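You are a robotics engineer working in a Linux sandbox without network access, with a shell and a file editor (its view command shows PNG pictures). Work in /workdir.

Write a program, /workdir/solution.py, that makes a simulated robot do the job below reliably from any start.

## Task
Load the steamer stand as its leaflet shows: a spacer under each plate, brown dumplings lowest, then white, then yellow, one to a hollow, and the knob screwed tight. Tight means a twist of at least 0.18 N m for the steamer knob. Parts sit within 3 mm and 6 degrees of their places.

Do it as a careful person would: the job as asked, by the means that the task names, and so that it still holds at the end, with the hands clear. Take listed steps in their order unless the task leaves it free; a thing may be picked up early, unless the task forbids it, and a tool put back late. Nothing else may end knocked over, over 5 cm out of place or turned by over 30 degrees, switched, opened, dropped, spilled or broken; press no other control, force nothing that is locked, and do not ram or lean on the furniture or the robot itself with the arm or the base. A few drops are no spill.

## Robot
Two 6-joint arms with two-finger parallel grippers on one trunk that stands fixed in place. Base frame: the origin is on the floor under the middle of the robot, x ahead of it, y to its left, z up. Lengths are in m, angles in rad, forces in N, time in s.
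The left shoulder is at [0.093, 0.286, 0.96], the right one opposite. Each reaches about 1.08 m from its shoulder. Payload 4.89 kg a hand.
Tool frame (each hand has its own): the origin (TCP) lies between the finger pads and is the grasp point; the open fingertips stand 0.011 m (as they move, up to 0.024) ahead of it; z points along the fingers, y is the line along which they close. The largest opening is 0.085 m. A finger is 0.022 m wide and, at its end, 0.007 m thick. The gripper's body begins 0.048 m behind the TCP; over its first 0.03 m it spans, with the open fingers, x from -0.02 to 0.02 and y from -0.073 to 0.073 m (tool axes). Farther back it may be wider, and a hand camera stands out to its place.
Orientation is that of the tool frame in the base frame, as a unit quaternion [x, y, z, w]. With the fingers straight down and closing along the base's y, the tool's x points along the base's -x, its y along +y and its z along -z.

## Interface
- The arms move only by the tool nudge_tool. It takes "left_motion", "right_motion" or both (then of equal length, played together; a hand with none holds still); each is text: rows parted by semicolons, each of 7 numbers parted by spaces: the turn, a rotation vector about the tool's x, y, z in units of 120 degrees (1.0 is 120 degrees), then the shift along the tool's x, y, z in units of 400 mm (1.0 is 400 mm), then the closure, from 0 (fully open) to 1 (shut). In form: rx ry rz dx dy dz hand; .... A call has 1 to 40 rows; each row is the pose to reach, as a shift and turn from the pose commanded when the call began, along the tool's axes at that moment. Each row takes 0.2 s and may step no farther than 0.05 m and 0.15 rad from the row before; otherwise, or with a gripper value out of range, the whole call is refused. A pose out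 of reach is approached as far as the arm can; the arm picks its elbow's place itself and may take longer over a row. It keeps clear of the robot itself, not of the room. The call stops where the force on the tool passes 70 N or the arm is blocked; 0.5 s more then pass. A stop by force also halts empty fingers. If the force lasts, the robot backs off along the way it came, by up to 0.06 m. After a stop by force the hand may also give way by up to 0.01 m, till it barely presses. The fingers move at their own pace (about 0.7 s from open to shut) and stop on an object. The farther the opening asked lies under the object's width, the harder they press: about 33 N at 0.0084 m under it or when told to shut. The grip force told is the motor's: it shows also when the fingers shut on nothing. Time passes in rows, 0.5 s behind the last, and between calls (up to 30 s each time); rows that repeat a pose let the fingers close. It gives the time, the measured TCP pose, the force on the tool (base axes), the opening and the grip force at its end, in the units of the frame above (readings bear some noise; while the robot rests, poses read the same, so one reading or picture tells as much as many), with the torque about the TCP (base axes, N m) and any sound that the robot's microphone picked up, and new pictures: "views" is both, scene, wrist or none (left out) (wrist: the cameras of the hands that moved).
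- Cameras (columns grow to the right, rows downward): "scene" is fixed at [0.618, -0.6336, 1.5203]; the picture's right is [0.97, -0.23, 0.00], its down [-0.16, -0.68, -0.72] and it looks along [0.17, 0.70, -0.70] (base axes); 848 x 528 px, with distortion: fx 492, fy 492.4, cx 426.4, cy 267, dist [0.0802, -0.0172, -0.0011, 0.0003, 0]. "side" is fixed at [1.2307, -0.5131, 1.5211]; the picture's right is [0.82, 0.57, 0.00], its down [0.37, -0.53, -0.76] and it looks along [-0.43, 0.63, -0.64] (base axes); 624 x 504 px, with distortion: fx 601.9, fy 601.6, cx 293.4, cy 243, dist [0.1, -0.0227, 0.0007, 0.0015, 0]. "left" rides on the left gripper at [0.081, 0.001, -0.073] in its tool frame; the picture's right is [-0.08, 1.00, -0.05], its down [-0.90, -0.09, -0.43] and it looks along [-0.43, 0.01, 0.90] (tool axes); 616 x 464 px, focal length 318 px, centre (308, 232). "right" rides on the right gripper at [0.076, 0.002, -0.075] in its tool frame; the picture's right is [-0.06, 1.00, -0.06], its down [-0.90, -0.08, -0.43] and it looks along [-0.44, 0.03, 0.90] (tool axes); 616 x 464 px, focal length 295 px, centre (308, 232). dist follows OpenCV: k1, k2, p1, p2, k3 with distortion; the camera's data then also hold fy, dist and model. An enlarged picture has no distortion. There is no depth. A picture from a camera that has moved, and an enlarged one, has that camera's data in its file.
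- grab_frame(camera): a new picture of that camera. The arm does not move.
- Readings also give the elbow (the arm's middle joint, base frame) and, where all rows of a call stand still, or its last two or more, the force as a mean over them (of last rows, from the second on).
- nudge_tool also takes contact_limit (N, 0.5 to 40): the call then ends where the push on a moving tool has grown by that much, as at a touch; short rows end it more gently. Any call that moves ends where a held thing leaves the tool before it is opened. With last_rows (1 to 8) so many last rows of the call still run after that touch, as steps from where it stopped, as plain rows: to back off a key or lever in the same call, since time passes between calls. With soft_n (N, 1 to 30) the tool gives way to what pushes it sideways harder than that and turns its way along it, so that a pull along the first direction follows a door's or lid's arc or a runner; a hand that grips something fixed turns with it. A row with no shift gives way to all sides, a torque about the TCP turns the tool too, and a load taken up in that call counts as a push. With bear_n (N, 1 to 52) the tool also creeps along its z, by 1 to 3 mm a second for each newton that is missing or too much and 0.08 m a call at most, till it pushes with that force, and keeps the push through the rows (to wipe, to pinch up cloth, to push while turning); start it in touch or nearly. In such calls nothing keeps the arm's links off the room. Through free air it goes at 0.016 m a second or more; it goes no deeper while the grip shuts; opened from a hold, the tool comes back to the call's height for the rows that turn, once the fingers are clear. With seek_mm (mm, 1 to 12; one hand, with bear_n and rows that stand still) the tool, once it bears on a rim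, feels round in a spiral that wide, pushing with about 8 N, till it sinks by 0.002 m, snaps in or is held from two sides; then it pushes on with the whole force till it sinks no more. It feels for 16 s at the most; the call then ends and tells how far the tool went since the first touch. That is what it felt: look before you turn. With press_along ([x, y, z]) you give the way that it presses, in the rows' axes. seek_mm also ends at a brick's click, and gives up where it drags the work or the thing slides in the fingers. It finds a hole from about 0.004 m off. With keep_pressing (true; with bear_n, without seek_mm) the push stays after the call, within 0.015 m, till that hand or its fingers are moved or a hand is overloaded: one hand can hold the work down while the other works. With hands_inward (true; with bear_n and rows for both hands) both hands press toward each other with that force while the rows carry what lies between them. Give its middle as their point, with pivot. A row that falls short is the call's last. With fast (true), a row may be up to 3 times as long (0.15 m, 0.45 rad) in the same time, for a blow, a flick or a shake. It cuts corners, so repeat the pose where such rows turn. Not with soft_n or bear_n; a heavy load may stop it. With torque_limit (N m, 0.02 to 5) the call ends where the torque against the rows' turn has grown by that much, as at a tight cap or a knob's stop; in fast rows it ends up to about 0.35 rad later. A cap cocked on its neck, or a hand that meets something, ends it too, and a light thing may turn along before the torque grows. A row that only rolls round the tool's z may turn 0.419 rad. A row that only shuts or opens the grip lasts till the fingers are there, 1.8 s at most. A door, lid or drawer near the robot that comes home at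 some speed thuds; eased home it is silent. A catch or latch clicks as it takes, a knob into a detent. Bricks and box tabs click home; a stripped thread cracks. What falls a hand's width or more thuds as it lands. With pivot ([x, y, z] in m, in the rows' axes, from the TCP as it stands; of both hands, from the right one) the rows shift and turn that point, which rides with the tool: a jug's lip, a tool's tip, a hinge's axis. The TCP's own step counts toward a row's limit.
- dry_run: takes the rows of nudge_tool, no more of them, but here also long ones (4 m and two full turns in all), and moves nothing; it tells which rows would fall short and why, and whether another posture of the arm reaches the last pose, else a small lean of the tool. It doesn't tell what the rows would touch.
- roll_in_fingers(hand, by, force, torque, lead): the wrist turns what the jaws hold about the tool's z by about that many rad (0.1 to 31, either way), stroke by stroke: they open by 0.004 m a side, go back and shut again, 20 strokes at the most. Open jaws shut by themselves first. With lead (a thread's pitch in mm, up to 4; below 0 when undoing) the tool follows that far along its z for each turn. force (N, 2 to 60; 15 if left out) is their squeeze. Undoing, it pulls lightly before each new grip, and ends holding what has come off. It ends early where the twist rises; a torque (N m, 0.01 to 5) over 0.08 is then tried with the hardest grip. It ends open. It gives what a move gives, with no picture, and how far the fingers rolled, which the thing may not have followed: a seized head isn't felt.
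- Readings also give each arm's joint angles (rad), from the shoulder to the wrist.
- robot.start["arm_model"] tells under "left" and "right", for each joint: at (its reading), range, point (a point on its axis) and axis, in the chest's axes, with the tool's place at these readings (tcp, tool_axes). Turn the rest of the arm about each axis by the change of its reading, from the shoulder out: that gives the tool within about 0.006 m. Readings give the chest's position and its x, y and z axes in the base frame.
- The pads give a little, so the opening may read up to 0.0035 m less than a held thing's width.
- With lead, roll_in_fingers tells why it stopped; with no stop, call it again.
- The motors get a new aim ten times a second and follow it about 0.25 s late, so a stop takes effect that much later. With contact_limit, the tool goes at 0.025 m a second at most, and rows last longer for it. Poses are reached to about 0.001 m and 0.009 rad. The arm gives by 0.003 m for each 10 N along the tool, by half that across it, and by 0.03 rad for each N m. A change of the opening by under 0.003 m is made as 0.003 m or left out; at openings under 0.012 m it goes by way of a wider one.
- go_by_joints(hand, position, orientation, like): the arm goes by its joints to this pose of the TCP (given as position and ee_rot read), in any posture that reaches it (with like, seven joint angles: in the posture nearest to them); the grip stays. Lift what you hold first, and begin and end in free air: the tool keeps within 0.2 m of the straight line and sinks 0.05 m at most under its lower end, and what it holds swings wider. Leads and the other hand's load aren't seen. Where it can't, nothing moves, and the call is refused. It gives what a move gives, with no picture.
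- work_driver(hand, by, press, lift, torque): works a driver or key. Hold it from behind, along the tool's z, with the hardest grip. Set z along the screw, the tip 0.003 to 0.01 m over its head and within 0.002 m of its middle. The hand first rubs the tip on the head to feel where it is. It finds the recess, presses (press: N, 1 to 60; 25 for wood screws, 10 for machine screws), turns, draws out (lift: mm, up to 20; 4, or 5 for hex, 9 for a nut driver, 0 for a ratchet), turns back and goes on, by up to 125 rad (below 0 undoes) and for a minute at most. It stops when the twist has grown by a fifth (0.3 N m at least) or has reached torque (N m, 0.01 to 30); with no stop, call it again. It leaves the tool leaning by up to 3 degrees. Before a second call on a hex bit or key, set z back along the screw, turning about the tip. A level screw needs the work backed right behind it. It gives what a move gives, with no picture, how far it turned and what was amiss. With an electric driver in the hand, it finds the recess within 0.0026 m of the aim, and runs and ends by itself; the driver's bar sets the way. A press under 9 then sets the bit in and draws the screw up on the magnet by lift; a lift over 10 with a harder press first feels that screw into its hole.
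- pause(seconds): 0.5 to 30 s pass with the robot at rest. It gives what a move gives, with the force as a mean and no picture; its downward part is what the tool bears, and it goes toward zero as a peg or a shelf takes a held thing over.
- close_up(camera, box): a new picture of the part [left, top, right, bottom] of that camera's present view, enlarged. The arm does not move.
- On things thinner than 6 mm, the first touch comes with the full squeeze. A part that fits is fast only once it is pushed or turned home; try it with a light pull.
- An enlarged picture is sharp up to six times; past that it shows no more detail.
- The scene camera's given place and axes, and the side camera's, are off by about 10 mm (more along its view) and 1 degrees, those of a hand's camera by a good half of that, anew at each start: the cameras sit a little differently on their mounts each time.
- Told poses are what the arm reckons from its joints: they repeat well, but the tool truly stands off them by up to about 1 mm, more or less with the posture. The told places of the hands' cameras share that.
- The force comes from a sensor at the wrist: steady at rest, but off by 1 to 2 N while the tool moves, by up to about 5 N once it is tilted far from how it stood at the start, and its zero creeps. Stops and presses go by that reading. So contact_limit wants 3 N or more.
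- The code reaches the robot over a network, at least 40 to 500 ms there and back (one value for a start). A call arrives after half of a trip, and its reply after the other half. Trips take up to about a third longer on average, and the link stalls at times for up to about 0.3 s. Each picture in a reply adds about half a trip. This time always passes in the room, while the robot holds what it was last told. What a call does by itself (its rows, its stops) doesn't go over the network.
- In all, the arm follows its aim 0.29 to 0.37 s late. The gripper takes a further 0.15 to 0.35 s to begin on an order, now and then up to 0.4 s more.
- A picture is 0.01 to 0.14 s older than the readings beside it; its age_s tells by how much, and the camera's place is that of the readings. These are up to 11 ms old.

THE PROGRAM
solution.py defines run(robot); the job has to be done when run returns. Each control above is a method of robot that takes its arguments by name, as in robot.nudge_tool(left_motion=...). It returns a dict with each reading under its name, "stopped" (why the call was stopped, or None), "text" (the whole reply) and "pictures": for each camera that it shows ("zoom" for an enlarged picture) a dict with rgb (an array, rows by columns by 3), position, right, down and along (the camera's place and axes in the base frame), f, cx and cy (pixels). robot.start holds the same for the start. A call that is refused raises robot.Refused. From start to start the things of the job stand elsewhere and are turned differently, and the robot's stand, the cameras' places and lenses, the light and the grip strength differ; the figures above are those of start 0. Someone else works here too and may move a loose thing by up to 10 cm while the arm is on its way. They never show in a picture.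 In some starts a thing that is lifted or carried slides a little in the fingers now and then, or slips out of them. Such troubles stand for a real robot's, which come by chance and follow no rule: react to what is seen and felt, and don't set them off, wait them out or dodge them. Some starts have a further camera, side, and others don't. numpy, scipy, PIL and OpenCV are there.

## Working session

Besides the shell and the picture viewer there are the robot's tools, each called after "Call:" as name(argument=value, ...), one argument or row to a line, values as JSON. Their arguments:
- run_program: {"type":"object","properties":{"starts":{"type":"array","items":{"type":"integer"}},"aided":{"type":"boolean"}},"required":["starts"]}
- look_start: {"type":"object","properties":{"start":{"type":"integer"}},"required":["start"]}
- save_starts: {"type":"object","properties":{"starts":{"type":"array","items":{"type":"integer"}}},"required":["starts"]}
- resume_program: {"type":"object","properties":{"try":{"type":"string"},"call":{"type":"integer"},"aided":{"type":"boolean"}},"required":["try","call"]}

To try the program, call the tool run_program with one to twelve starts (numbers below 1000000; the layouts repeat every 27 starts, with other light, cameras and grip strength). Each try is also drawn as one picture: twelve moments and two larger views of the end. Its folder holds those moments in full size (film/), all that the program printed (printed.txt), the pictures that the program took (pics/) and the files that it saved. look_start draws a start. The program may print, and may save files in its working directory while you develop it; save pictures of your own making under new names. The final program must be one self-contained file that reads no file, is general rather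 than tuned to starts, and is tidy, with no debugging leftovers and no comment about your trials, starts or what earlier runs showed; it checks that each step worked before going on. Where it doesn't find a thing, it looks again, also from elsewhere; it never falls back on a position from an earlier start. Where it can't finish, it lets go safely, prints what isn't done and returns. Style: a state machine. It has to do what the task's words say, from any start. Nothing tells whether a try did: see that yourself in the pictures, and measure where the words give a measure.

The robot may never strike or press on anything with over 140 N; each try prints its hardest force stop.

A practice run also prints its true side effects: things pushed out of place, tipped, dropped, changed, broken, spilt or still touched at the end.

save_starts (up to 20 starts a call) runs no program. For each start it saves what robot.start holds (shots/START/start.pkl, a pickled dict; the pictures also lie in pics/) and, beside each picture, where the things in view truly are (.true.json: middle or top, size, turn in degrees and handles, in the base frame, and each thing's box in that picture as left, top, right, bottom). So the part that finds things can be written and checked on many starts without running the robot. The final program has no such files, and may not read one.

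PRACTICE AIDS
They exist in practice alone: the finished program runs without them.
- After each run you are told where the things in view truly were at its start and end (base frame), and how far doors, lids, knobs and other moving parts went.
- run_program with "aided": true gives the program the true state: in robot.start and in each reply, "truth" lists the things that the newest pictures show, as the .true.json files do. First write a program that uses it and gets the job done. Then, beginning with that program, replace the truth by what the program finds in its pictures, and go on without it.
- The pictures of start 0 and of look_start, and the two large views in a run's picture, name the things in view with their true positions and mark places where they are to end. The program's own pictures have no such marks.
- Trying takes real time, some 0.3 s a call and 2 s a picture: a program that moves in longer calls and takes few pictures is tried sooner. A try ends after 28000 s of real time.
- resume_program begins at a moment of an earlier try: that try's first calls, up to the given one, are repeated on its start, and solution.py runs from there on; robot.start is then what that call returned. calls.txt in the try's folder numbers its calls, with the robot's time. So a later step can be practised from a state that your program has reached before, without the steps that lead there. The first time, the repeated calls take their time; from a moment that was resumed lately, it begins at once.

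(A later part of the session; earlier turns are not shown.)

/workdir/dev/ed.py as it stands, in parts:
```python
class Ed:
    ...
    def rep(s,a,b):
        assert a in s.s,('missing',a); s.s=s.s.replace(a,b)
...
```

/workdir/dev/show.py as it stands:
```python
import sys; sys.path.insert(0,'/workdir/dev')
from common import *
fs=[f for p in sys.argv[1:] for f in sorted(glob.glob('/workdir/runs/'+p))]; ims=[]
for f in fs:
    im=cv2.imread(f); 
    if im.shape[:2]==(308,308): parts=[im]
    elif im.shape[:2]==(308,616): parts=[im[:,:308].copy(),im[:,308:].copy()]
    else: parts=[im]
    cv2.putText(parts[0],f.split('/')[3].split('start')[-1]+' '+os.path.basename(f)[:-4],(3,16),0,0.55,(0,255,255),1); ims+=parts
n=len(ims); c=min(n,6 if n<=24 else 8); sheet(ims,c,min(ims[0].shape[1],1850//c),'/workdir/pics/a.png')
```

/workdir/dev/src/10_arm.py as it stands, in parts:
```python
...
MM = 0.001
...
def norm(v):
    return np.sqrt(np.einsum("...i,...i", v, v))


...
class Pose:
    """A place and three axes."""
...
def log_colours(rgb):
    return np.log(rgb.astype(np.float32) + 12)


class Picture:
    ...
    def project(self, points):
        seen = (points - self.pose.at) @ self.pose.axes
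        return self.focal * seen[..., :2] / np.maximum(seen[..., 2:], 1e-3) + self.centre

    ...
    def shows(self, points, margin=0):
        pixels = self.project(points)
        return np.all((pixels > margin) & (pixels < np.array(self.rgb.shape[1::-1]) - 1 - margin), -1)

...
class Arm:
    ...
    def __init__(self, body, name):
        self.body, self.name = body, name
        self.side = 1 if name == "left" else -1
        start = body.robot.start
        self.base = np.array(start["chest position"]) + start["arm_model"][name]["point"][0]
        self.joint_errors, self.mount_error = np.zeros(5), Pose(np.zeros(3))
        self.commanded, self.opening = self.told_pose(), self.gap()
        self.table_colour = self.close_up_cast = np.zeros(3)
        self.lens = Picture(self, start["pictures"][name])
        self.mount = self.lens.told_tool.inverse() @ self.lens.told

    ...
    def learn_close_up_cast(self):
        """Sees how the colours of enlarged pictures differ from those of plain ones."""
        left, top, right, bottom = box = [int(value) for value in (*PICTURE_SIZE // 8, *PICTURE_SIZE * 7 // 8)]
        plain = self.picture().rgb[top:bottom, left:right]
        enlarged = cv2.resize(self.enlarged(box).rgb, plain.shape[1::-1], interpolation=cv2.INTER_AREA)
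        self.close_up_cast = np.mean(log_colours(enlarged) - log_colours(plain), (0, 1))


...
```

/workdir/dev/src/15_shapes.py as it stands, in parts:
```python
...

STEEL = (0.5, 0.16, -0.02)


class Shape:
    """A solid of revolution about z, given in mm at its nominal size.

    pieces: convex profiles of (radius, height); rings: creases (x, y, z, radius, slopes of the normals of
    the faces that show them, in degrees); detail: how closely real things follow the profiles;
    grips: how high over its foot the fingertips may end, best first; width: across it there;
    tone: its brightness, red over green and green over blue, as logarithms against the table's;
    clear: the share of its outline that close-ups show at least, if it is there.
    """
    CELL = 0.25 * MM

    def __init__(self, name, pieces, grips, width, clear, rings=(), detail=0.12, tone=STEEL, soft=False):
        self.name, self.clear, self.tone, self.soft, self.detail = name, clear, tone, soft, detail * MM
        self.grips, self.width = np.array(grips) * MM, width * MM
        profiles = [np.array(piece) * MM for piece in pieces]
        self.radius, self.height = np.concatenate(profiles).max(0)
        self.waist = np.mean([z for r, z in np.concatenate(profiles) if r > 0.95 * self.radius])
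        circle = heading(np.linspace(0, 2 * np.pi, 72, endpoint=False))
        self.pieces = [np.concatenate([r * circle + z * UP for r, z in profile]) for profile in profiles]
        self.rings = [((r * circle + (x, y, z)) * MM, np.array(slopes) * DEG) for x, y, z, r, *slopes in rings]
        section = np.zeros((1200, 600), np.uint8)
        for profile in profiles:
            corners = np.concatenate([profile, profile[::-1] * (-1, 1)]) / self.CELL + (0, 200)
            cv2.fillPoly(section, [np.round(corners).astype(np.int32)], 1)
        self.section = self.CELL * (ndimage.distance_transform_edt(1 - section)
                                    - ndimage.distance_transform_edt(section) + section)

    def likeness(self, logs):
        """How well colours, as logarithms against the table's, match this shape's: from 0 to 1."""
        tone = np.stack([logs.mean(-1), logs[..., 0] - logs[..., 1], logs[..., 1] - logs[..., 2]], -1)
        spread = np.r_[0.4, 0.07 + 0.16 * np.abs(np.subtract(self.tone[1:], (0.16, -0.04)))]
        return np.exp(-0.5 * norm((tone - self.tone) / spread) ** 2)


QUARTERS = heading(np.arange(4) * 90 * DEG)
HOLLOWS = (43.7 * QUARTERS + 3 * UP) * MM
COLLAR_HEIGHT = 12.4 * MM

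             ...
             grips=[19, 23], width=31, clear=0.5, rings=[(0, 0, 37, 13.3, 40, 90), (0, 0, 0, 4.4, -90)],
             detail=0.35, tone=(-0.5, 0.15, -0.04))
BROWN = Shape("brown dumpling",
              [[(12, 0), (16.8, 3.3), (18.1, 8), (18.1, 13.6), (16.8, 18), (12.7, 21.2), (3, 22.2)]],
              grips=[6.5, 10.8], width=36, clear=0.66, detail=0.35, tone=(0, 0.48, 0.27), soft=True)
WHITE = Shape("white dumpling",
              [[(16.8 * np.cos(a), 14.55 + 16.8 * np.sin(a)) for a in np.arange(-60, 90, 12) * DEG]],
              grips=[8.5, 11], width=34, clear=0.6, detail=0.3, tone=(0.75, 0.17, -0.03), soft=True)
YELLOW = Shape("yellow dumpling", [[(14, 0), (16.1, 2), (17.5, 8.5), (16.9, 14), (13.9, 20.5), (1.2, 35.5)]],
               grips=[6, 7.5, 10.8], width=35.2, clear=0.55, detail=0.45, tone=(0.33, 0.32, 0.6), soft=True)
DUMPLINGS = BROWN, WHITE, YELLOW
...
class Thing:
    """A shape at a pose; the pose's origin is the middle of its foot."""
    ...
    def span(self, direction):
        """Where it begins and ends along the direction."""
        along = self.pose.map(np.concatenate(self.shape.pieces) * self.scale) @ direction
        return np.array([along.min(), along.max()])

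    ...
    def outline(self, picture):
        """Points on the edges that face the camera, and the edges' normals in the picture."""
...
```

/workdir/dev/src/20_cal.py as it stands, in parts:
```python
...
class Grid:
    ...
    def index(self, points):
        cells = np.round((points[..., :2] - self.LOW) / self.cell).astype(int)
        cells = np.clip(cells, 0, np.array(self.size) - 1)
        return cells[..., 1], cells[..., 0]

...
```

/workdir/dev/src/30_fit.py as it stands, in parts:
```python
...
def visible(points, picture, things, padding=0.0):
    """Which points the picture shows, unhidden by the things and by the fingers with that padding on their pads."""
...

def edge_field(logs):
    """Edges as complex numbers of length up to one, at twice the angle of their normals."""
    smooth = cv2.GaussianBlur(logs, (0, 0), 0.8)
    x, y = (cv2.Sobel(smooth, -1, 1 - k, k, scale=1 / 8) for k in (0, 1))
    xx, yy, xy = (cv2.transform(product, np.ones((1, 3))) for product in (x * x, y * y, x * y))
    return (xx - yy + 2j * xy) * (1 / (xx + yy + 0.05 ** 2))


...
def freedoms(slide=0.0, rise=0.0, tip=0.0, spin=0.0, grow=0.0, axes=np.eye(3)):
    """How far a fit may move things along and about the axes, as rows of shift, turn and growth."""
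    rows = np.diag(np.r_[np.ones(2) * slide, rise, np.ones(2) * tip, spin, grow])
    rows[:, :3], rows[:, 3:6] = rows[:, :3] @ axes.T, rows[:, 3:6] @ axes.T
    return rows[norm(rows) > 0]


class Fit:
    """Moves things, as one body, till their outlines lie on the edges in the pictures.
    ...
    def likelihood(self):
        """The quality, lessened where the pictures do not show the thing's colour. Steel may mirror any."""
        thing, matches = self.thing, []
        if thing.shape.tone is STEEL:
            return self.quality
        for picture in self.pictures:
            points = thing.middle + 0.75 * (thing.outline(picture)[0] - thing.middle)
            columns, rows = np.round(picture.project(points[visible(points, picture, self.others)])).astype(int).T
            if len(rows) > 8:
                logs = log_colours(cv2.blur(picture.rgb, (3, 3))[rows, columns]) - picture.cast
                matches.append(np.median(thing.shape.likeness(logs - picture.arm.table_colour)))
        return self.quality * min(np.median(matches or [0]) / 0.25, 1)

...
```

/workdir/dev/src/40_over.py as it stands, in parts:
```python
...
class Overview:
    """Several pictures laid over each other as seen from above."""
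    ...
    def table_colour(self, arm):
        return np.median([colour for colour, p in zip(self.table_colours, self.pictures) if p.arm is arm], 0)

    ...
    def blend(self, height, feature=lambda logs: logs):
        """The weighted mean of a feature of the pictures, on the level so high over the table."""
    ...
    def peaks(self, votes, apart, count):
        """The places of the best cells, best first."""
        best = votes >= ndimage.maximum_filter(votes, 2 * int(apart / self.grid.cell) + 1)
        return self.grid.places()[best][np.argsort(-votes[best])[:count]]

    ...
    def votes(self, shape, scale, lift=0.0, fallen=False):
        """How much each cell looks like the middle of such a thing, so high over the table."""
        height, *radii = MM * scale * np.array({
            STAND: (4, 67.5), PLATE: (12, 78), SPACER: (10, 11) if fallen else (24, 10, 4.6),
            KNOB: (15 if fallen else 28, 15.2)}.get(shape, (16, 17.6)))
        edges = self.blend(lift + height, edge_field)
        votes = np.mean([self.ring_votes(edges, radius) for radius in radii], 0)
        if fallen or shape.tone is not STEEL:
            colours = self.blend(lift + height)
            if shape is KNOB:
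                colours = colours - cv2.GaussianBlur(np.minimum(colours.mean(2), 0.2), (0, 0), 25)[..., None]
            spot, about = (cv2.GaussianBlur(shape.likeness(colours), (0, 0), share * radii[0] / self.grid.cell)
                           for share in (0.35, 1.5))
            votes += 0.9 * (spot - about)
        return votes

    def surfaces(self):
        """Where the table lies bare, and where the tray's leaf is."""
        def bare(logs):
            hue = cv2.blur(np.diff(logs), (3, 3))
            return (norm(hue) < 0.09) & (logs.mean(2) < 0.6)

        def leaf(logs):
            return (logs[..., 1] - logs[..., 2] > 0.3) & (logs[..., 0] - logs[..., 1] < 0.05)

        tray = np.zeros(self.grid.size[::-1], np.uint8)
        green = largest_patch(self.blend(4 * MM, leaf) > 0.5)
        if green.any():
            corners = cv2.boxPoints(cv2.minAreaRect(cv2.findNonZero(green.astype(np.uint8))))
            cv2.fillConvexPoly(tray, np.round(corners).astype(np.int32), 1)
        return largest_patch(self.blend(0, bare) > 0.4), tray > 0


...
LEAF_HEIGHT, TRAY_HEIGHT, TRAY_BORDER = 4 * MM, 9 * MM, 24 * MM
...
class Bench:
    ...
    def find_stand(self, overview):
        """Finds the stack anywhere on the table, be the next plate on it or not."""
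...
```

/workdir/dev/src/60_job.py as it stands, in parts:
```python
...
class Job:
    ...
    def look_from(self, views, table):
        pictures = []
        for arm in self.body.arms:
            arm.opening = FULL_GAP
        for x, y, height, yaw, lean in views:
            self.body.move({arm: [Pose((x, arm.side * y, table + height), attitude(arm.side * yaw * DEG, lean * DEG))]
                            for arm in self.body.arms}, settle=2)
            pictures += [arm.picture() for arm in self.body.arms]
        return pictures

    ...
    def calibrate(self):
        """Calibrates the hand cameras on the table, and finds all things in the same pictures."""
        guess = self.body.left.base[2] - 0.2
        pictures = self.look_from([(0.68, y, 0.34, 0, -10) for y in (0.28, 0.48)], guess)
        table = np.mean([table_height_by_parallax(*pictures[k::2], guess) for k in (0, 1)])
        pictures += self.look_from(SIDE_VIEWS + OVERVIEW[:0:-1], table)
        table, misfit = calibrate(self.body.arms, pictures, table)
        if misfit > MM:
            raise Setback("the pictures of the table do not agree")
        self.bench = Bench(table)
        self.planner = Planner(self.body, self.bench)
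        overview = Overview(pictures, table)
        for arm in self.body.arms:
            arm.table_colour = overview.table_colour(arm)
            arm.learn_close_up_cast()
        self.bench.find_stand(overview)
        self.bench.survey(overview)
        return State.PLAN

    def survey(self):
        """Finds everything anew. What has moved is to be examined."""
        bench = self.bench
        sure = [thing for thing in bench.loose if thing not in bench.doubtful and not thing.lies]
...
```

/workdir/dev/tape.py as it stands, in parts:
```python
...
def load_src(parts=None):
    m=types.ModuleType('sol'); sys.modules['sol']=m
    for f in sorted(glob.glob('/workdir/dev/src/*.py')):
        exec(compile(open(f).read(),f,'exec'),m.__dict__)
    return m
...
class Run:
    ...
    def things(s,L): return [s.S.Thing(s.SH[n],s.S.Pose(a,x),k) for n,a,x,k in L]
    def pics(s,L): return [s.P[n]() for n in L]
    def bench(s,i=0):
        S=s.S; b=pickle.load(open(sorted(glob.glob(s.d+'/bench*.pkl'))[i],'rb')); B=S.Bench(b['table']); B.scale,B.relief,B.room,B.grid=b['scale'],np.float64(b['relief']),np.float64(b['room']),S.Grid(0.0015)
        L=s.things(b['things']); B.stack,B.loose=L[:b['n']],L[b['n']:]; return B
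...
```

```bash
cd /workdir/dev && cat tape.py; python show.py '035_start42/f02[2-3]*' '035_start42/f32[5-9]*'; ls /workdir/runs/035_start42 | grep -i knob | tail -12
```

```text
from common import *
import types,sys
def load_src(parts=None):
    m=types.ModuleType('sol'); sys.modules['sol']=m
    for f in sorted(glob.glob('/workdir/dev/src/*.py')):
        exec(compile(open(f).read(),f,'exec'),m.__dict__)
    return m
def read_tape(d):
    T=[];f=open(d+'/tape.pkl','rb')
    while True:
        try: T.append(pickle.load(f))
        except Exception: break
    files=sorted((x for x in glob.glob(d+'/pics/*.png') if not os.path.basename(x).startswith('000_')),key=lambda x:int(os.path.basename(x).split('_')[0]))
    k=0
    for n,name,kw,rep in T:
        for c,p in (rep.get('pictures') or {}).items():
            if name=='start': p['file']=f'{d}/pics/000_{c}.png'
            else:
                while k<len(files) and not files[k].endswith(f'_{c}.png'): k+=1
                p['file']=files[k] if k<len(files) else None;k+=1
    return T
def withrgb(p): return dict(p,rgb=cv2.imread(p['file'])[...,::-1])
def offline(S,d):
    """body + list of (n, Picture maker)"""
    T=read_tape(d); st=dict(T[0][3]); st['pictures']={c:withrgb(p) for c,p in st['pictures'].items()}
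    body=S.Body(types.SimpleNamespace(start=st)); P={}; rd=st
    for n,name,kw,rep in T[1:]:
        if 'left_position' in rep: rd=rep
        if rep.get('pictures') and 'camera' in kw:
            def mk(rd=rd,kw=kw,rep=rep):
                body.readings=rd; p=S.Picture(getattr(body,kw['camera']),withrgb(list(rep['pictures'].values())[0])); p.truth=rep.get('truth'); return p
            P[n]=mk
    return body,P,T
def calibrated(S,d):
    body,P,T=offline(S,d); pics=[P[n]() for n in sorted(P)[:16]]; c=f'/workdir/dev/cache/{os.path.basename(d)}.pkl'
    if not os.path.exists(c):
        z=np.mean([S.table_height_by_parallax(pics[k],pics[k+2],0.77) for k in(0,1)]); z,e=S.calibrate(body.arms,pics,z)
        pickle.dump((z,[(a.mount_error,a.joint_errors,a.mount) for a in body.arms]),open(c,'wb'))
    z,A=pickle.load(open(c,'rb'))
    for a,v in zip(body.arms,A): a.mount_error,a.joint_errors,a.mount=v
    for p in pics: p.correct()
    return body,pics,z,P,T
NAMES={'steamer stand':'STAND','spacer tube':'SPACER','steamer plate':'PLATE','jaggery dumpling':'BROWN','rice dumpling':'WHITE','saffron dumpling':'YELLOW','steamer knob':'KNOB'}
def true_things(S,tr,k=None):
    k=k or [t for t in tr if t['name']=='steamer stand'][0]['size'][2]/0.1907
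    return [S.Thing(getattr(S,NAMES[t['name']]),S.Pose([*t['centre'][:2],t['foot_top_z'][0]],S.turn(S.UP*t['yaw']*S.DEG)),k) for t in tr if t['name'] in NAMES]
def overlay(S,p,things,others=(),crop=None,size=300,text=None):
    im=np.ascontiguousarray(p.rgb[...,::-1]); o=np.zeros(2); k=1
    if crop:
        c=p.project(things[0].middle); r=max(things[0].extent*p.pixels_per_metre(things[0].middle)*crop,4); k=size/(2*r); o=c-r
        im=cv2.warpAffine(im,np.array([[k,0,-k*o[0]],[0,k,-k*o[1]]]),(size,size),flags=cv2.INTER_CUBIC)
    im=gam(im,0.8)
    for t in things:
        P,N=t.outline(p); v=S.visible(P,p,list(things)+list(others))
        for u in (p.project(P[v])-o)*k: cv2.circle(im,tuple(int(x) for x in np.round(u*16)),20,(255,255,0),-1,cv2.LINE_AA,4)
    if text: cv2.putText(im,text,(4,24 if not crop else 16),0,0.8 if not crop else 0.5,(0,255,255),2 if not crop else 1)
    return im
def read_pk(f):
    f=open(f,'rb'); L=[]
    while True:
        try: L.append(pickle.load(f))
        except Exception: return L
class Run:
    def __init__(s,S,d):
        s.S=S; s.d=d=glob.glob('/workdir/runs/'+d)[0] if not d.startswith('/') else d; s.body,s.P,s.T=offline(S,d); s.SH={x.name:x for x in (S.STAND,S.SPACER,S.PLATE,S.KNOB,*S.DUMPLINGS)}
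        s.b=b=pickle.load(open(sorted(glob.glob(d+'/bench*.pkl'))[0],'rb'))
        for a,v in zip(s.body.arms,b['arms']): a.mount_error,a.joint_errors,a.mount,a.table_colour=S.Pose(*v[:2]),v[2],S.Pose(*v[3:5]),v[5]
        s.fits={f['k']:f for f in read_pk(d+'/fits.pkl')}; s.name=d.split('start')[-1]
    def things(s,L): return [s.S.Thing(s.SH[n],s.S.Pose(a,x),k) for n,a,x,k in L]
    def pics(s,L): return [s.P[n]() for n in L]
    def bench(s,i=0):
        S=s.S; b=pickle.load(open(sorted(glob.glob(s.d+'/bench*.pkl'))[i],'rb')); B=S.Bench(b['table']); B.scale,B.relief,B.room,B.grid=b['scale'],np.float64(b['relief']),np.float64(b['room']),S.Grid(0.0015)
        L=s.things(b['things']); B.stack,B.loose=L[:b['n']],L[b['n']:]; return B
    def true(s,f,t):
        c=[x for x in (f['truth'] or []) if getattr(s.S,NAMES.get(x['name'],'UP')) is t.shape]
        x=min(c,key=lambda x:np.linalg.norm(x['centre']-t.middle),default=None)
        return x if x and np.linalg.norm(x['centre']-t.middle)<0.03 else None
f324_examine_knob.jpg
f325_examine_knob.jpg
f326_examine_knob.jpg
f327_approach_knob.jpg
f328_grasp_knob.jpg
f329_grasp_knob.jpg
f330_grasp_knob.jpg
f331_grasp_knob.jpg
f332_carry_knob.jpg
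f333_carry_knob.jpg
f335_screw_knob.jpg
f337_inspect_knob.jpg
```

View /workdir/pics/a.png

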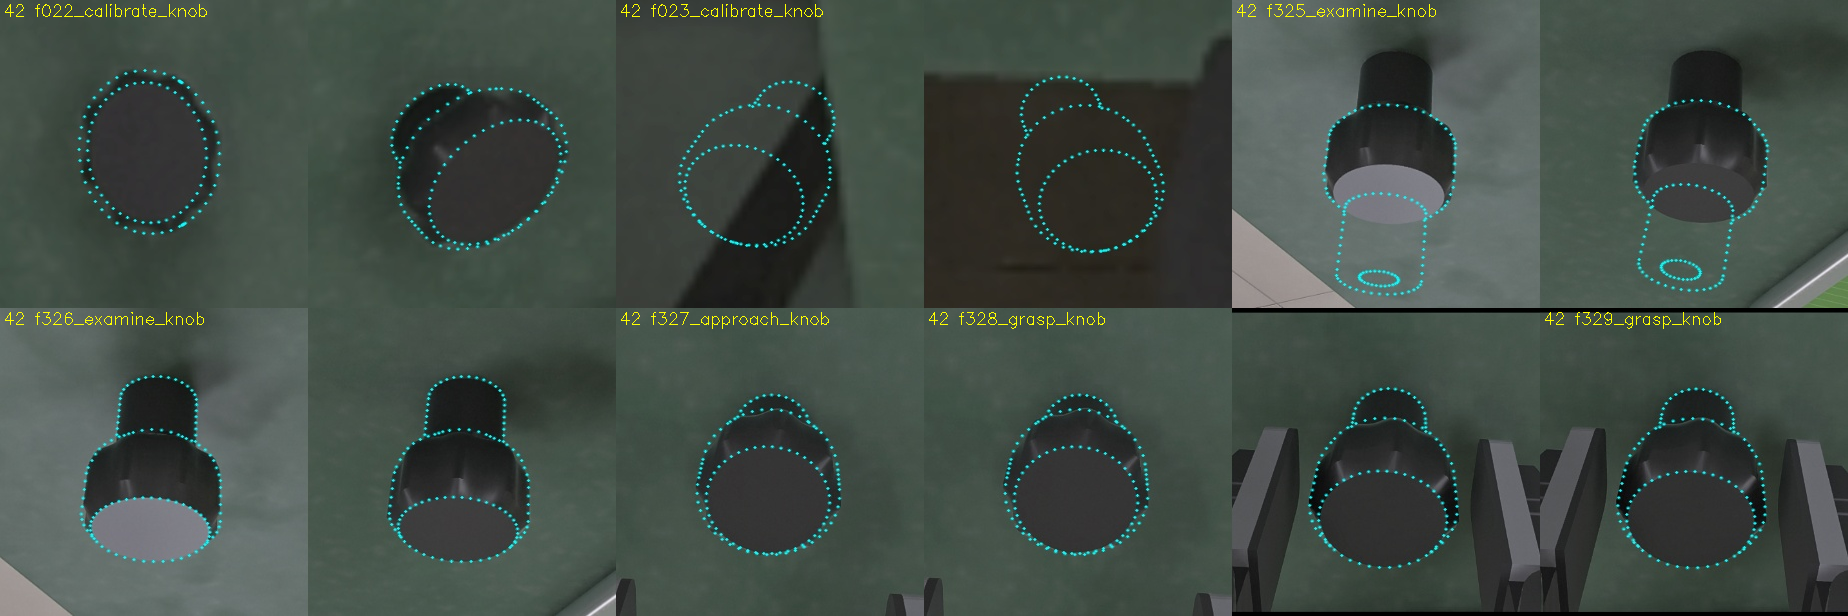

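```bash
cd /workdir/dev && cat > t28.py <<'E'
# tones of the things in the first survey of runs
from tape import *
S=load_src()
seen=set()
for d in sorted(glob.glob('/workdir/runs/0*'))[::-1]:
    st=d.split('start')[-1]
    if st in seen or not glob.glob(d+'/bench*.pkl'): continue
    try: R=Run(S,d)
    except Exception as e: continue
    seen.add(st); out={}
    for k,f in R.fits.items():
        if f['state']!='calibrate' or f['q']<0.55: continue
        t=R.things(f['out'])[0]
        if t.shape.name not in sys.argv[1] or t.lies: continue
        T=[];M=[]
        for p in R.pics(f['pics']):
            pts=t.middle+0.75*(t.outline(p)[0]-t.middle); c,r=np.round(p.project(pts[S.visible(pts,p,R.things(f['others']))])).astype(int).T
            if len(r)>8:
                l=S.log_colours(cv2.blur(p.rgb,(3,3))[r,c])-p.arm.table_colour
                M.append(np.median(t.shape.likeness(l))); l=np.median(l,0); T.append([l.mean(),l[0]-l[1],l[1]-l[2]])
        out.setdefault(t.shape.name,[]).append(np.r_[np.median(T,0),np.median(M),f['q']])
    for n,v in out.items(): print(st,n[:5],np.round(min(v,key=lambda x:x[3]),2),'table',np.round(R.body.right.table_colour,2))
E
timeout 560 python t28.py knob
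```

```text
44 knob [-0.6   0.11 -0.05  0.79  0.6 ] table [4.32 4.43 4.29]
43 knob [-0.21  0.22 -0.12  0.26  0.69] table [4.26 4.45 4.23]
42 knob [-0.28  0.21 -0.16  0.11  0.66] table [4.11 4.32 4.16]
29 knob [-0.51  0.13  0.01  0.78  0.66] table [4.29 4.47 4.43]
28 knob [-0.5   0.17 -0.02  0.81  0.59] table [4.23 4.38 4.26]
32 knob [-0.37  0.17 -0.06  0.79  0.59] table [4.25 4.32 4.17]
31 knob [-0.66  0.17  0.01  0.61  0.68] table [4.39 4.58 4.58]
30 knob [-0.49  0.14 -0.07  0.71  0.64] table [4.28 4.37 4.23]
27 knob [-0.28  0.16 -0.03  0.79  0.66] table [4.22 4.39 4.23]
26 knob [-0.26  0.16 -0.1   0.61  0.65] table [4.26 4.47 4.36]
25 knob [-0.25  0.2  -0.07  0.6   0.7 ] table [4.23 4.45 4.33]
23 knob [-0.27  0.2  -0.1   0.4   0.68] table [4.23 4.32 4.23]
21 knob [-0.47  0.17 -0.04  0.83  0.56] table [4.3  4.48 4.34]
19 knob [-0.31  0.19 -0.12  0.36  0.73] table [4.19 4.34 4.16]
18 knob [-0.41  0.13 -0.1   0.62  0.65] table [4.33 4.42 4.22]
16 knob [-0.42  0.16 -0.09  0.65  0.7 ] table [4.42 4.49 4.33]
14 knob [-0.13  0.18 -0.12  0.3   0.65] table [4.11 4.29 4.08]
12 knob [-0.55  0.17 -0.14  0.25  0.7 ] table [4.28 4.47 4.25]
4 knob [-0.43  0.15 -0.03  0.77  0.65] table [4.11 4.26 4.11]
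17 knob [-0.58  0.16 -0.05  0.86  0.61] table [4.41 4.49 4.33]
13 knob [-0.4   0.16 -0.08  0.55  0.66] table [4.32 4.47 4.32]
11 knob [-0.47  0.14 -0.03  0.95  0.69] table [4.28 4.5  4.41]
10 knob [-0.54  0.16 -0.09  0.75  0.68] table [4.25 4.38 4.29]
22 knob [-0.17  0.13 -0.02  0.58  0.67] table [4.13 4.23 4.06]
15 knob [-0.42  0.2  -0.06  0.63  0.68] table [4.41 4.61 4.45]
2 knob [-0.3   0.23 -0.09  0.45  0.66] table [4.25 4.44 4.29]
1 knob [-0.56  0.15 -0.04  0.85  0.61] table [4.2 4.3 4.2]
7 knob [-0.39  0.16 -0.08  0.79  0.67] table [4.41 4.58 4.45]
24 knob [-0.43  0.15 -0.13  0.46  0.69] table [4.37 4.52 4.33][ WARN:0@6.996] global loadsave.cpp:275 findDecoder imread_('/workdir/runs/014_start7/pics/000_scene.png'): can't open/read file: check file path/integrity
[ WARN:0@7.078] global loadsave.cpp:275 findDecoder imread_('/workdir/runs/013_start7/pics/000_scene.png'): can't open/read file: check file path/integrity
```

```bash
cd /workdir/dev && timeout 570 python t28.py "brown dumpling white dumpling yellow dumpling" 2>/dev/null | sort -k2,2 -s | cut -d't' -f1,2 | sed 's/table.*//' | paste - - | column -t | cut -c1-140
```

```text
bash: column: command not found
```

```bash
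cd /workdir/dev && timeout 570 python t28.py "brown dumpling white dumpling yellow dumpling" 2>/dev/null > /tmp/t28.txt; sort -k2,2 -s /tmp/t28.txt | sed 's/table.*//' | paste - - - | cut -c1-160
```

```text
44 brown [0.1  0.46 0.32 0.79 0.69] 	43 brown [-0.12  0.55  0.41  0.41  0.64] 	42 brown [0.17 0.52 0.25 0.74 0.72] 
29 brown [-0.23  0.44  0.38  0.56  0.9 ] 	28 brown [0.17 0.41 0.49 0.11 0.9 ] 	32 brown [-0.03  0.51  0.46  0.21  0.68] 
31 brown [-0.12  0.51  0.37  0.58  0.61] 	30 brown [0.18 0.48 0.12 0.38 0.79] 	27 brown [0.06 0.53 0.33 0.71 0.76] 
26 brown [-0.16  0.52  0.25  0.72  0.64] 	25 brown [0.21 0.56 0.19 0.57 0.57] 	23 brown [-0.01  0.51  0.24  0.78  0.62] 
21 brown [0.18 0.52 0.36 0.45 0.67] 	19 brown [-0.04  0.57  0.24  0.53  0.83] 	18 brown [0.01 0.5  0.32 0.75 0.61] 
16 brown [-0.14  0.51  0.44  0.26  0.63] 	14 brown [0.17 0.55 0.19 0.49 0.7 ] 	12 brown [0.09 0.51 0.18 0.67 0.64] 
4 brown [0.22 0.49 0.44 0.3  0.57] 	17 brown [-0.05  0.56  0.26  0.69  0.81] 	13 brown [0.04 0.49 0.38 0.52 0.63] 
11 brown [0.08 0.45 0.33 0.78 0.62] 	10 brown [ 0.71  0.17 -0.06  0.    0.58] 	15 brown [0.08 0.52 0.36 0.59 0.62] 
2 brown [0.18 0.58 0.23 0.54 0.62] 	1 brown [0.22 0.43 0.25 0.69 0.68] 	7 brown [ 0.71  0.15 -0.03  0.    0.61] 
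24 brown [-0.05  0.45  0.2   0.63  0.66] 	44 white [ 0.87  0.16 -0.05  0.84  0.98] 	43 white [ 0.73  0.21 -0.06  0.66  0.95] 
42 white [ 0.85  0.22 -0.14  0.23  0.93] 	29 white [0.68 0.14 0.02 0.73 0.96] 	28 white [ 0.92  0.19 -0.02  0.8   0.96] 
32 white [ 0.93  0.18 -0.08  0.69  0.87] 	31 white [0.63 0.2  0.01 0.76 0.89] 	30 white [ 0.81  0.17 -0.09  0.6   0.96] 
27 white [ 0.79  0.16 -0.01  0.79  0.96] 	26 white [ 0.71  0.19 -0.02  0.9   0.81] 	25 white [ 0.89  0.21 -0.04  0.68  0.92] 
23 white [ 0.86  0.19 -0.05  0.8   0.95] 	21 white [ 0.81  0.16 -0.    0.83  0.9 ] 	19 white [ 0.8   0.23 -0.09  0.47  0.87] 
18 white [ 0.83  0.15 -0.07  0.69  0.92] 	16 white [ 0.72  0.17 -0.05  0.84  0.95] 	14 white [ 0.91  0.18 -0.1   0.51  0.87] 
12 white [ 0.75  0.19 -0.14  0.31  0.95] 	4 white [ 1.    0.19 -0.06  0.76  0.93] 	17 white [ 0.73  0.16 -0.05  0.85  0.96] 
13 white [ 0.79  0.17 -0.07  0.76  0.9 ] 	11 white [ 0.75  0.16 -0.02  0.89  0.96] 	10 white [ 0.76  0.17 -0.06  0.71  0.88] 
22 white [0.91 0.15 0.01 0.64 0.91] 	15 white [ 0.79  0.22 -0.05  0.7   0.94] 	2 white [ 0.82  0.23 -0.09  0.43  0.97] 
1 white [ 0.88  0.16 -0.04  0.82  0.94] 	7 white [ 0.71  0.15 -0.04  0.89  0.87] 	24 white [ 0.68  0.15 -0.07  0.72  0.94] 
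44 yello [0.33 0.29 0.63 0.74 0.62] 	43 yello [0.22 0.35 0.76 0.45 0.72] 	42 yello [0.36 0.33 0.57 0.86 0.78] 
29 yello [0.23 0.26 0.62 0.65 0.65] 	28 yello [0.45 0.21 0.88 0.2  0.68] 	32 yello [0.3  0.34 0.86 0.32 0.67] 
31 yello [0.06 0.33 0.72 0.62 0.64] 	30 yello [0.33 0.35 0.48 0.62 0.7 ] 	27 yello [0.32 0.35 0.67 0.73 0.72] 
26 yello [0.2  0.37 0.58 0.8  0.8 ] 	25 yello [0.35 0.4  0.59 0.64 0.62] 	23 yello [0.29 0.35 0.64 0.72 0.64] 
21 yello [0.39 0.35 0.75 0.56 0.71] 	19 yello [0.13 0.4  0.67 0.55 0.65] 	18 yello [0.3  0.32 0.66 0.8  0.66] 
16 yello [0.18 0.32 0.83 0.34 0.72] 	14 yello [0.44 0.37 0.55 0.71 0.63] 	12 yello [0.29 0.36 0.63 0.79 0.68] 
4 yello [0.35 0.31 0.78 0.46 0.69] 	17 yello [0.2  0.37 0.69 0.72 0.58] 	13 yello [0.35 0.3  0.77 0.47 0.63] 
11 yello [0.27 0.29 0.64 0.84 0.73] 	10 yello [0.31 0.32 0.47 0.52 0.65] 	22 yello [0.42 0.29 0.55 0.74 0.64] 
15 yello [0.27 0.35 0.75 0.62 0.69] 	2 yello [0.33 0.41 0.56 0.61 0.62] 	1 yello [0.52 0.29 0.57 0.77 0.64] 
7 yello [0.23 0.27 0.56 0.73 0.66] 	24 yello [0.25 0.29 0.47 0.69 0.69] 	
```

```bash
cd /workdir/dev && ls /workdir/shots | tr '\n' ' '; df -h /workdir | tail -1; cat > t29.py <<'E'
# cross-shape qualities in the first survey
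from tape import *
S=load_src()
seen=set()
for d in sorted(glob.glob('/workdir/runs/0*'))[::-1]:
    st=d.split('start')[-1]
    if st in seen or not glob.glob(d+'/bench*.pkl') or int(st)%2!=int(sys.argv[1]): continue
    try: R=Run(S,d)
    except Exception as e: continue
    seen.add(st); out={}; B=R.bench(0)
    for k,f in R.fits.items():
        if f['state']!='calibrate' or f['q']<0.5: continue
        t=R.things(f['out'])[0]
        if t.shape not in (S.BROWN,S.YELLOW) or not any(x.shape is t.shape and S.norm(x.middle-t.middle)<0.002 for x in B.loose): continue
        o=S.Thing(S.YELLOW if t.shape is S.BROWN else S.BROWN,t.pose,t.scale)
        q=S.Fit([o],R.pics(f['pics']),S.freedoms(slide=0.008),R.things(f['others'])).quality
        out.setdefault(t.shape.name[0],[]).append('%.2f/%.2f'%(f['q'],q))
    print(st,*[k+': '+' '.join(v) for k,v in out.items()],flush=True)
E
(timeout 570 python t29.py 0 > /tmp/a0 2>/dev/null &  timeout 570 python t29.py 1 > /tmp/a1 2>/dev/null; wait); cat /tmp/a0 /tmp/a1
```

```text
0 1 10 11 12 13 14 15 16 17 18 19 2 20 21 22 23 24 25 26 3 4 5 6 7 8 9 /dev/vda        252G  8.5G   73G  11% /
44 b: 0.63/0.58 0.59/0.57 0.60/0.61 0.69/0.59 y: 0.69/0.44 0.62/0.44 0.62/0.40 0.71/0.52
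42 b: 0.75/0.65 0.70/0.65 0.64/0.57 0.72/0.62 y: 0.74/0.51 0.69/0.44 0.78/0.60 0.65/0.55
28 b: 0.68/0.61 0.61/0.51 0.62/0.65 0.69/0.60 0.90/0.71 0.89/0.67 0.92/0.69 y: 0.65/0.45 0.69/0.46 0.60/0.35 0.68/0.44 0.68/0.54 0.88/0.66 0.87/0.65 0.89/0.61 0.90/0.64 0.89/0.64 0.88/0.66 0.90/0.66 0.89/0.64 0.88/0.65 0.87/0.66
32 b: 0.60/0.60 0.68/0.57 0.63/0.54 0.59/0.58 y: 0.69/0.53 0.67/0.48 0.66/0.49 0.68/0.53
30 b: 0.67/0.62 0.75/0.66 0.79/0.68 0.80/0.68 y: 0.70/0.46 0.72/0.48 0.69/0.54 0.64/0.47
26 b: 0.65/0.62 0.65/0.53 0.64/0.60 0.64/0.50 y: 0.80/0.59 0.73/0.57 0.68/0.48 0.72/0.60
18 b: 0.60/0.59 0.67/0.61 0.61/0.57 0.57/0.53 y: 0.75/0.56 0.67/0.55 0.66/0.56 0.78/0.62
16 b: 0.73/0.62 0.73/0.71 0.63/0.64 0.71/0.62 y: 0.72/0.54 0.66/0.55 0.70/0.57 0.65/0.43
14 b: 0.57/0.58 0.59/0.58 0.70/0.66 0.54/0.55 y: 0.73/0.49 0.68/0.46 0.64/0.50 0.63/0.40
12 b: 0.63/0.65 0.71/0.63 0.59/0.59 0.64/0.64 y: 0.69/0.48 0.68/0.46 0.61/0.53 0.64/0.50
4 b: 0.79/0.65 0.53/0.51 0.57/0.53 0.54/0.52 y: 0.75/0.53 0.73/0.57 0.69/0.49 0.58/0.44
10 b: 0.66/0.63 0.60/0.59 0.61/0.62 0.63/0.64 y: 0.69/0.45 0.65/0.44 0.71/0.50 0.65/0.46
22 b: 0.53/0.52 y: 0.69/0.49 0.64/0.45 0.65/0.46 0.63/0.47
2 b: 0.71/0.64 0.71/0.64 0.53/0.54 0.62/0.61 y: 0.65/0.50 0.70/0.48 0.72/0.55 0.62/0.48
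24 b: 0.73/0.64 0.68/0.60 0.68/0.61 0.66/0.61 y: 0.69/0.48 0.60/0.41 0.69/0.51 0.66/0.54
43 b: 0.73/0.61 0.74/0.69 0.69/0.60 0.64/0.63 y: 0.72/0.53 0.63/0.53 0.67/0.46 0.67/0.59
29 b: 0.72/0.57 0.62/0.60 0.70/0.60 0.63/0.60 0.88/0.75 0.90/0.72 0.90/0.73 y: 0.69/0.52 0.67/0.42 0.65/0.46 0.62/0.45 0.68/0.61 0.83/0.62 0.81/0.61 0.80/0.62 0.80/0.61 0.66/0.63 0.66/0.59 0.67/0.59 0.66/0.52
31 b: 0.76/0.68 0.61/0.61 0.56/0.57 0.61/0.60 y: 0.72/0.50 0.72/0.48 0.64/0.41 0.59/0.40
27 b: 0.74/0.55 0.68/0.56 0.67/0.54 0.76/0.69 y: 0.73/0.53 0.74/0.59 0.69/0.55 0.72/0.57
25 b: 0.63/0.64 0.57/0.62 0.59/0.60 0.53/0.54 y: 0.70/0.44 0.62/0.49 0.65/0.54 0.65/0.50
23 b: 0.67/0.53 0.67/0.61 0.62/0.54 0.59/0.58 y: 0.71/0.46 0.68/0.52 0.69/0.48 0.64/0.49
21 b: 0.65/0.60 0.64/0.66 0.66/0.62 0.67/0.62 y: 0.72/0.53 0.69/0.50 0.71/0.56 0.66/0.57
19 b: 0.75/0.63 0.83/0.65 0.72/0.62 0.61/0.56 y: 0.70/0.47 0.68/0.43 0.66/0.44 0.65/0.41
17 b: 0.78/0.69 0.74/0.66 0.78/0.65 0.81/0.72 y: 0.64/0.41 0.62/0.42 0.58/0.43 0.69/0.51
13 b: 0.63/0.54 0.62/0.58 0.58/0.46 0.58/0.54 y: 0.66/0.46 0.63/0.40 0.63/0.47 0.69/0.45
11 b: 0.66/0.63 0.57/0.57 0.65/0.60 0.62/0.55 y: 0.73/0.49 0.74/0.58 0.69/0.49 0.68/0.50
15 b: 0.71/0.63 0.73/0.70 0.62/0.62 0.67/0.60 y: 0.78/0.58 0.74/0.54 0.69/0.46 0.64/0.54
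1 b: 0.64/0.60 0.61/0.63 0.68/0.61 0.70/0.65 y: 0.70/0.48 0.58/0.39 0.64/0.44 0.64/0.48
7 b: 0.51/0.57 0.50/0.52 y: 0.73/0.47 0.67/0.48 0.73/0.53 0.66/0.49
```

```bash
cd /workdir/dev && cat > t30.py <<'E'
# tones by arm in the first survey
from tape import *
S=load_src()
for a in ['035_start42','033_start28','032_start32','032_start30','031_start16','031_start14','035_start43','*_start24','*_start4']:
    ds=[d for d in sorted(glob.glob('/workdir/runs/'+a)) if glob.glob(d+'/bench*.pkl')]
    if not ds: continue
    R=Run(S,ds[-1]); B=R.bench(0); P=R.pics([n for n,name,kw,rep in R.T if name=='grab_frame'][:22]); s=R.name
    for sh in S.DUMPLINGS:
        for arm in R.body.arms:
            T=[]
            for t in B.loose:
                for p in P:
                    if t.shape is not sh or p.arm is not arm or not p.shows(t.middle,10): continue
                    pts=t.middle+0.75*(t.outline(p)[0]-t.middle); c,r=np.round(p.project(pts[S.visible(pts,p,B.things([t]))])).astype(int).T
                    if len(r)>30:
                        l=np.median(S.log_colours(p.rgb[r,c])-p.arm.table_colour,0); T.append([l.mean(),l[0]-l[1],l[1]-l[2]])
            s+=' %s%s %s'%(sh.name[0],arm.name[0].upper(),np.round(np.median(T,0),2))
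    print(s)
E
timeout 570 python t30.py 2>/dev/null
```

```text
42 bL [-0.01  0.49  0.33] bR [0.06 0.51 0.27] wL [ 0.73  0.2  -0.1 ] wR [ 0.8   0.22 -0.13] yL [0.3  0.33 0.6 ] yR [0.37 0.34 0.59]
28 bL [0.07 0.48 0.31] bR [0.16 0.51 0.41] wL [ 0.84  0.18 -0.03] wR [ 0.89  0.19 -0.02] yL [0.4  0.3  0.57] yR [0.38 0.33 0.8 ]
16 bL [-0.14  0.44  0.28] bR [-0.08  0.51  0.43] wL [ 0.55  0.13 -0.04] wR [ 0.68  0.17 -0.05] yL [0.18 0.28 0.51] yR [0.18 0.32 0.8 ]
14 bL [-0.02  0.47  0.15] bR [0.16 0.55 0.18] wL [ 0.62  0.16 -0.04] wR [ 0.87  0.19 -0.1 ] yL [0.27 0.33 0.46] yR [0.41 0.36 0.54]
43 bL [-0.14  0.49  0.44] bR [-0.04  0.56  0.4 ] wL [ 0.59  0.19 -0.01] wR [ 0.72  0.21 -0.06] yL [0.17 0.32 0.67] yR [0.24 0.36 0.74]
24 bL [-0.29  0.47  0.26] bR [-0.1   0.45  0.21] wL [ 0.32  0.17 -0.01] wR [ 0.64  0.15 -0.06] yL [0.15 0.34 0.54] yR [0.22 0.29 0.49]
4 bL [0.09 0.46 0.4 ] bR [0.14 0.5  0.44] wL [ 0.82  0.15 -0.01] wR [ 0.92  0.19 -0.03] yL [0.37 0.28 0.68] yR [0.38 0.31 0.78]
```

```bash
cd /workdir/dev && cp -r src src_bak3 && python - <<'E'
from ed import Ed
with Ed('src/15_shapes.py') as e:
    e.span('    def likeness(self, logs):','\n\nQUARTERS','')
    e.rep('+ section)\n\n\n\nQUARTERS','+ section)\n\n\nQUARTERS')
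    e.rep('''STEEL = (0.5, 0.16, -0.02)

''','''STEEL = (0.5, 0.17, -0.04)


def tones(logs):
    """Brightness, red over green and green over blue, of colours given as logarithms against the table's."""
    return np.stack([logs.mean(-1), logs[..., 0] - logs[..., 1], logs[..., 1] - logs[..., 2]], -1)


def likeness(logs, tone):
    """How well the colours match the tone, from 0 to 1."""
    spread = np.r_[0.4, 0.07 + 0.16 * np.abs(np.subtract(tone, STEEL)[1:])]
    return np.exp(-0.5 * norm((tones(logs) - tone) / spread) ** 2)

''')
    e.rep("tone: its brightness, red over green and green over blue, as logarithms against the table's;","tone: its colour, roughly;")
    e.rep('tone=(-0.5, 0.15, -0.04)','tone=(-0.42, 0.17, -0.07)')
    e.rep('tone=(0, 0.48, 0.27)','tone=(0, 0.5, 0.31)')
    e.rep('tone=(0.75, 0.17, -0.03)','tone=(0.75, 0.18, -0.05)')
    e.rep('tone=(0.33, 0.32, 0.6)','tone=(0.3, 0.33, 0.64)')
with Ed('src/10_arm.py') as e:
    e.rep('''        self.table_colour = self.close_up_cast = np.zeros(3)
''','''        self.table_colour, self.close_up_cast, self.tones = np.zeros(3), np.zeros(3), {}
''')
with Ed('src/30_fit.py') as e:
    e.rep('''def edge_field(logs):''','''def colours_of(thing, picture, others):
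    """The colours that the picture shows just within the thing's outline, as logarithms against the table's."""
    points = thing.middle + 0.75 * (thing.outline(picture)[0] - thing.middle)
    columns, rows = np.round(picture.project(points[visible(points, picture, others)])).astype(int).T
    return log_colours(cv2.blur(picture.rgb, (3, 3))[rows, columns]) - picture.cast - picture.arm.table_colour


def edge_field(logs):''')
    e.span('''            points = thing.middle + 0.75 * (thing.outline(picture)[0] - thing.middle)
            columns''','''        return self.quality * min(''','''            logs = colours_of(thing, picture, self.others)
            if len(logs) > 8:
                matches.append(np.median(likeness(logs, picture.arm.tones.get(thing.shape, thing.shape.tone))))
''')
with Ed('src/40_over.py') as e:
    e.rep('shape.likeness(colours), (0, 0), share * radii[0] / self.grid.cell)','likeness(colours, shape.tone), (0, 0), share * radii[0] / self.grid.cell)')
    e.rep('''    def surfaces(self):''','''    def rough_dumplings(self, scale):
        """The twelve likeliest dumplings, told apart by their rank in green over blue."""
        places = self.peaks(np.max([self.votes(shape, scale) for shape in DUMPLINGS], 0), WHITE.radius, 12)
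        colours = cv2.blur(self.blend(16 * MM * scale), (7, 7))[self.grid.index(places)]
        return [Thing((WHITE, BROWN, YELLOW)[rank // 4], Pose((*places[k], self.table + LEAF_HEIGHT)), scale)
                for rank, k in enumerate(np.argsort(tones(colours)[:, 2]))]

    def tones_seen(self, arm, things):
        """The tone that each shape among the things has in that arm's camera."""
        samples = {}
        for thing, picture in itertools.product(things, self.pictures):
            if picture.arm is arm and picture.shows(thing.middle, 10):
                logs = colours_of(thing, picture, [other for other in things if other is not thing])
                samples.setdefault(thing.shape, []).extend(tones(logs))
        return {shape: np.median(values, 0) for shape, values in samples.items() if len(values) > 200}

    def surfaces(self):''')
with Ed('src/60_job.py') as e:
    e.rep('''        for arm in self.body.arms:
            arm.table_colour = overview.table_colour(arm)
            arm.learn_close_up_cast()
        self.bench.find_stand(overview)
''','''        self.bench.find_stand(overview)
        dumplings = overview.rough_dumplings(self.bench.scale)
        for arm in self.body.arms:
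            arm.table_colour = overview.table_colour(arm)
            arm.tones = overview.tones_seen(arm, dumplings)
            arm.learn_close_up_cast()
''')
E
cat > t31.py <<'E'
# rough dumplings, learned tones, leaf tone
from tape import *
import time
S=load_src()
seen=set()
for d in sorted(glob.glob('/workdir/runs/0*'))[::-1]:
    st=d.split('start')[-1]
    if st in seen or not glob.glob(d+'/bench*.pkl') or int(st)%2!=int(sys.argv[1]): continue
    try: R=Run(S,d)
    except Exception as e: continue
    seen.add(st); B=R.bench(0); N=int(sorted(glob.glob(R.d+'/bench*.pkl'))[0][-8:-4])
    O=S.Overview(R.pics([n for n,name,kw,rep in R.T if name=='grab_frame' and n<=N][:22]),B.table); t0=time.time()
    D=O.rough_dumplings(B.scale); T=[O.tones_seen(a,D) for a in R.body.arms]; t0=time.time()-t0
    ok=sum(any(x.shape is t.shape and S.norm(x.middle-t.middle)<0.006 for x in B.loose) for t in D)
    v=np.max([O.votes(s,B.scale) for s in S.DUMPLINGS],0); v=v[O.grid.index(O.peaks(v,S.WHITE.radius,14))]
    bare,leaf=O.surfaces(); L=S.tones(O.blend(0.004))
    print(st,len(O.pictures),'ok',ok,'votes',np.round(v[[11,12]],2),'leaf',np.round(np.median(L[leaf],0),2),'bare spread',np.round(np.percentile(S.norm(L[bare][:,1:]),[50,90]),3),[[float(round(t[s][2],2)) for s in t] for t in T],'%.1fs'%t0,flush=True)
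E
(timeout 570 python t31.py 0 > /tmp/a0 2>&1 &  timeout 570 python t31.py 1 > /tmp/a1 2>&1; wait); cat /tmp/a0 /tmp/a1 | grep -v WARN
```

```text
Traceback (most recent call last):
  File "/workdir/dev/t31.py", line 13, in <module>
    D=O.rough_dumplings(B.scale); T=[O.tones_seen(a,D) for a in R.body.arms]; t0=time.time()-t0
  File "/workdir/dev/src/40_over.py", line 75, in rough_dumplings
    places = self.peaks(np.max([self.votes(shape, scale) for shape in DUMPLINGS], 0), WHITE.radius, 12)
                                ~~~~~~~~~~^^^^^^^^^^^^^^
  File "/workdir/dev/src/40_over.py", line 68, in votes
    spot, about = (cv2.GaussianBlur(likeness(colours, shape.tone), (0, 0), share * radii[0] / self.grid.cell)
    ^^^^^^^^^^^
  File "/workdir/dev/src/40_over.py", line 68, in <genexpr>
    spot, about = (cv2.GaussianBlur(likeness(colours, shape.tone), (0, 0), share * radii[0] / self.grid.cell)
                                    ~~~~~~~~^^^^^^^^^^^^^^^^^^^^^
  File "/workdir/dev/src/15_shapes.py", line 16, in likeness
    return np.exp(-0.5 * norm((tones(logs) - tone) / spread) ** 2)
                               ~~~~~^^^^^^
  File "/workdir/dev/src/20_cal.py", line 37, in tones
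    logs = np.log(cv2.GaussianBlur(picture.rgb.astype(np.float32), (0, 0), blur) + 6)
                                   ^^^^^^^^^^^
AttributeError: 'numpy.ndarray' object has no attribute 'rgb'
Traceback (most recent call last):
  File "/workdir/dev/t31.py", line 13, in <module>
    D=O.rough_dumplings(B.scale); T=[O.tones_seen(a,D) for a in R.body.arms]; t0=time.time()-t0
  File "/workdir/dev/src/40_over.py", line 75, in rough_dumplings
    places = self.peaks(np.max([self.votes(shape, scale) for shape in DUMPLINGS], 0), WHITE.radius, 12)
                                ~~~~~~~~~~^^^^^^^^^^^^^^
  File "/workdir/dev/src/40_over.py", line 68, in votes
    spot, about = (cv2.GaussianBlur(likeness(colours, shape.tone), (0, 0), share * radii[0] / self.grid.cell)
    ^^^^^^^^^^^
  File "/workdir/dev/src/40_over.py", line 68, in <genexpr>
    spot, about = (cv2.GaussianBlur(likeness(colours, shape.tone), (0, 0), share * radii[0] / self.grid.cell)
                                    ~~~~~~~~^^^^^^^^^^^^^^^^^^^^^
  File "/workdir/dev/src/15_shapes.py", line 16, in likeness
    return np.exp(-0.5 * norm((tones(logs) - tone) / spread) ** 2)
                               ~~~~~^^^^^^
  File "/workdir/dev/src/20_cal.py", line 37, in tones
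    logs = np.log(cv2.GaussianBlur(picture.rgb.astype(np.float32), (0, 0), blur) + 6)
                                   ^^^^^^^^^^^
AttributeError: 'numpy.ndarray' object has no attribute 'rgb'
```

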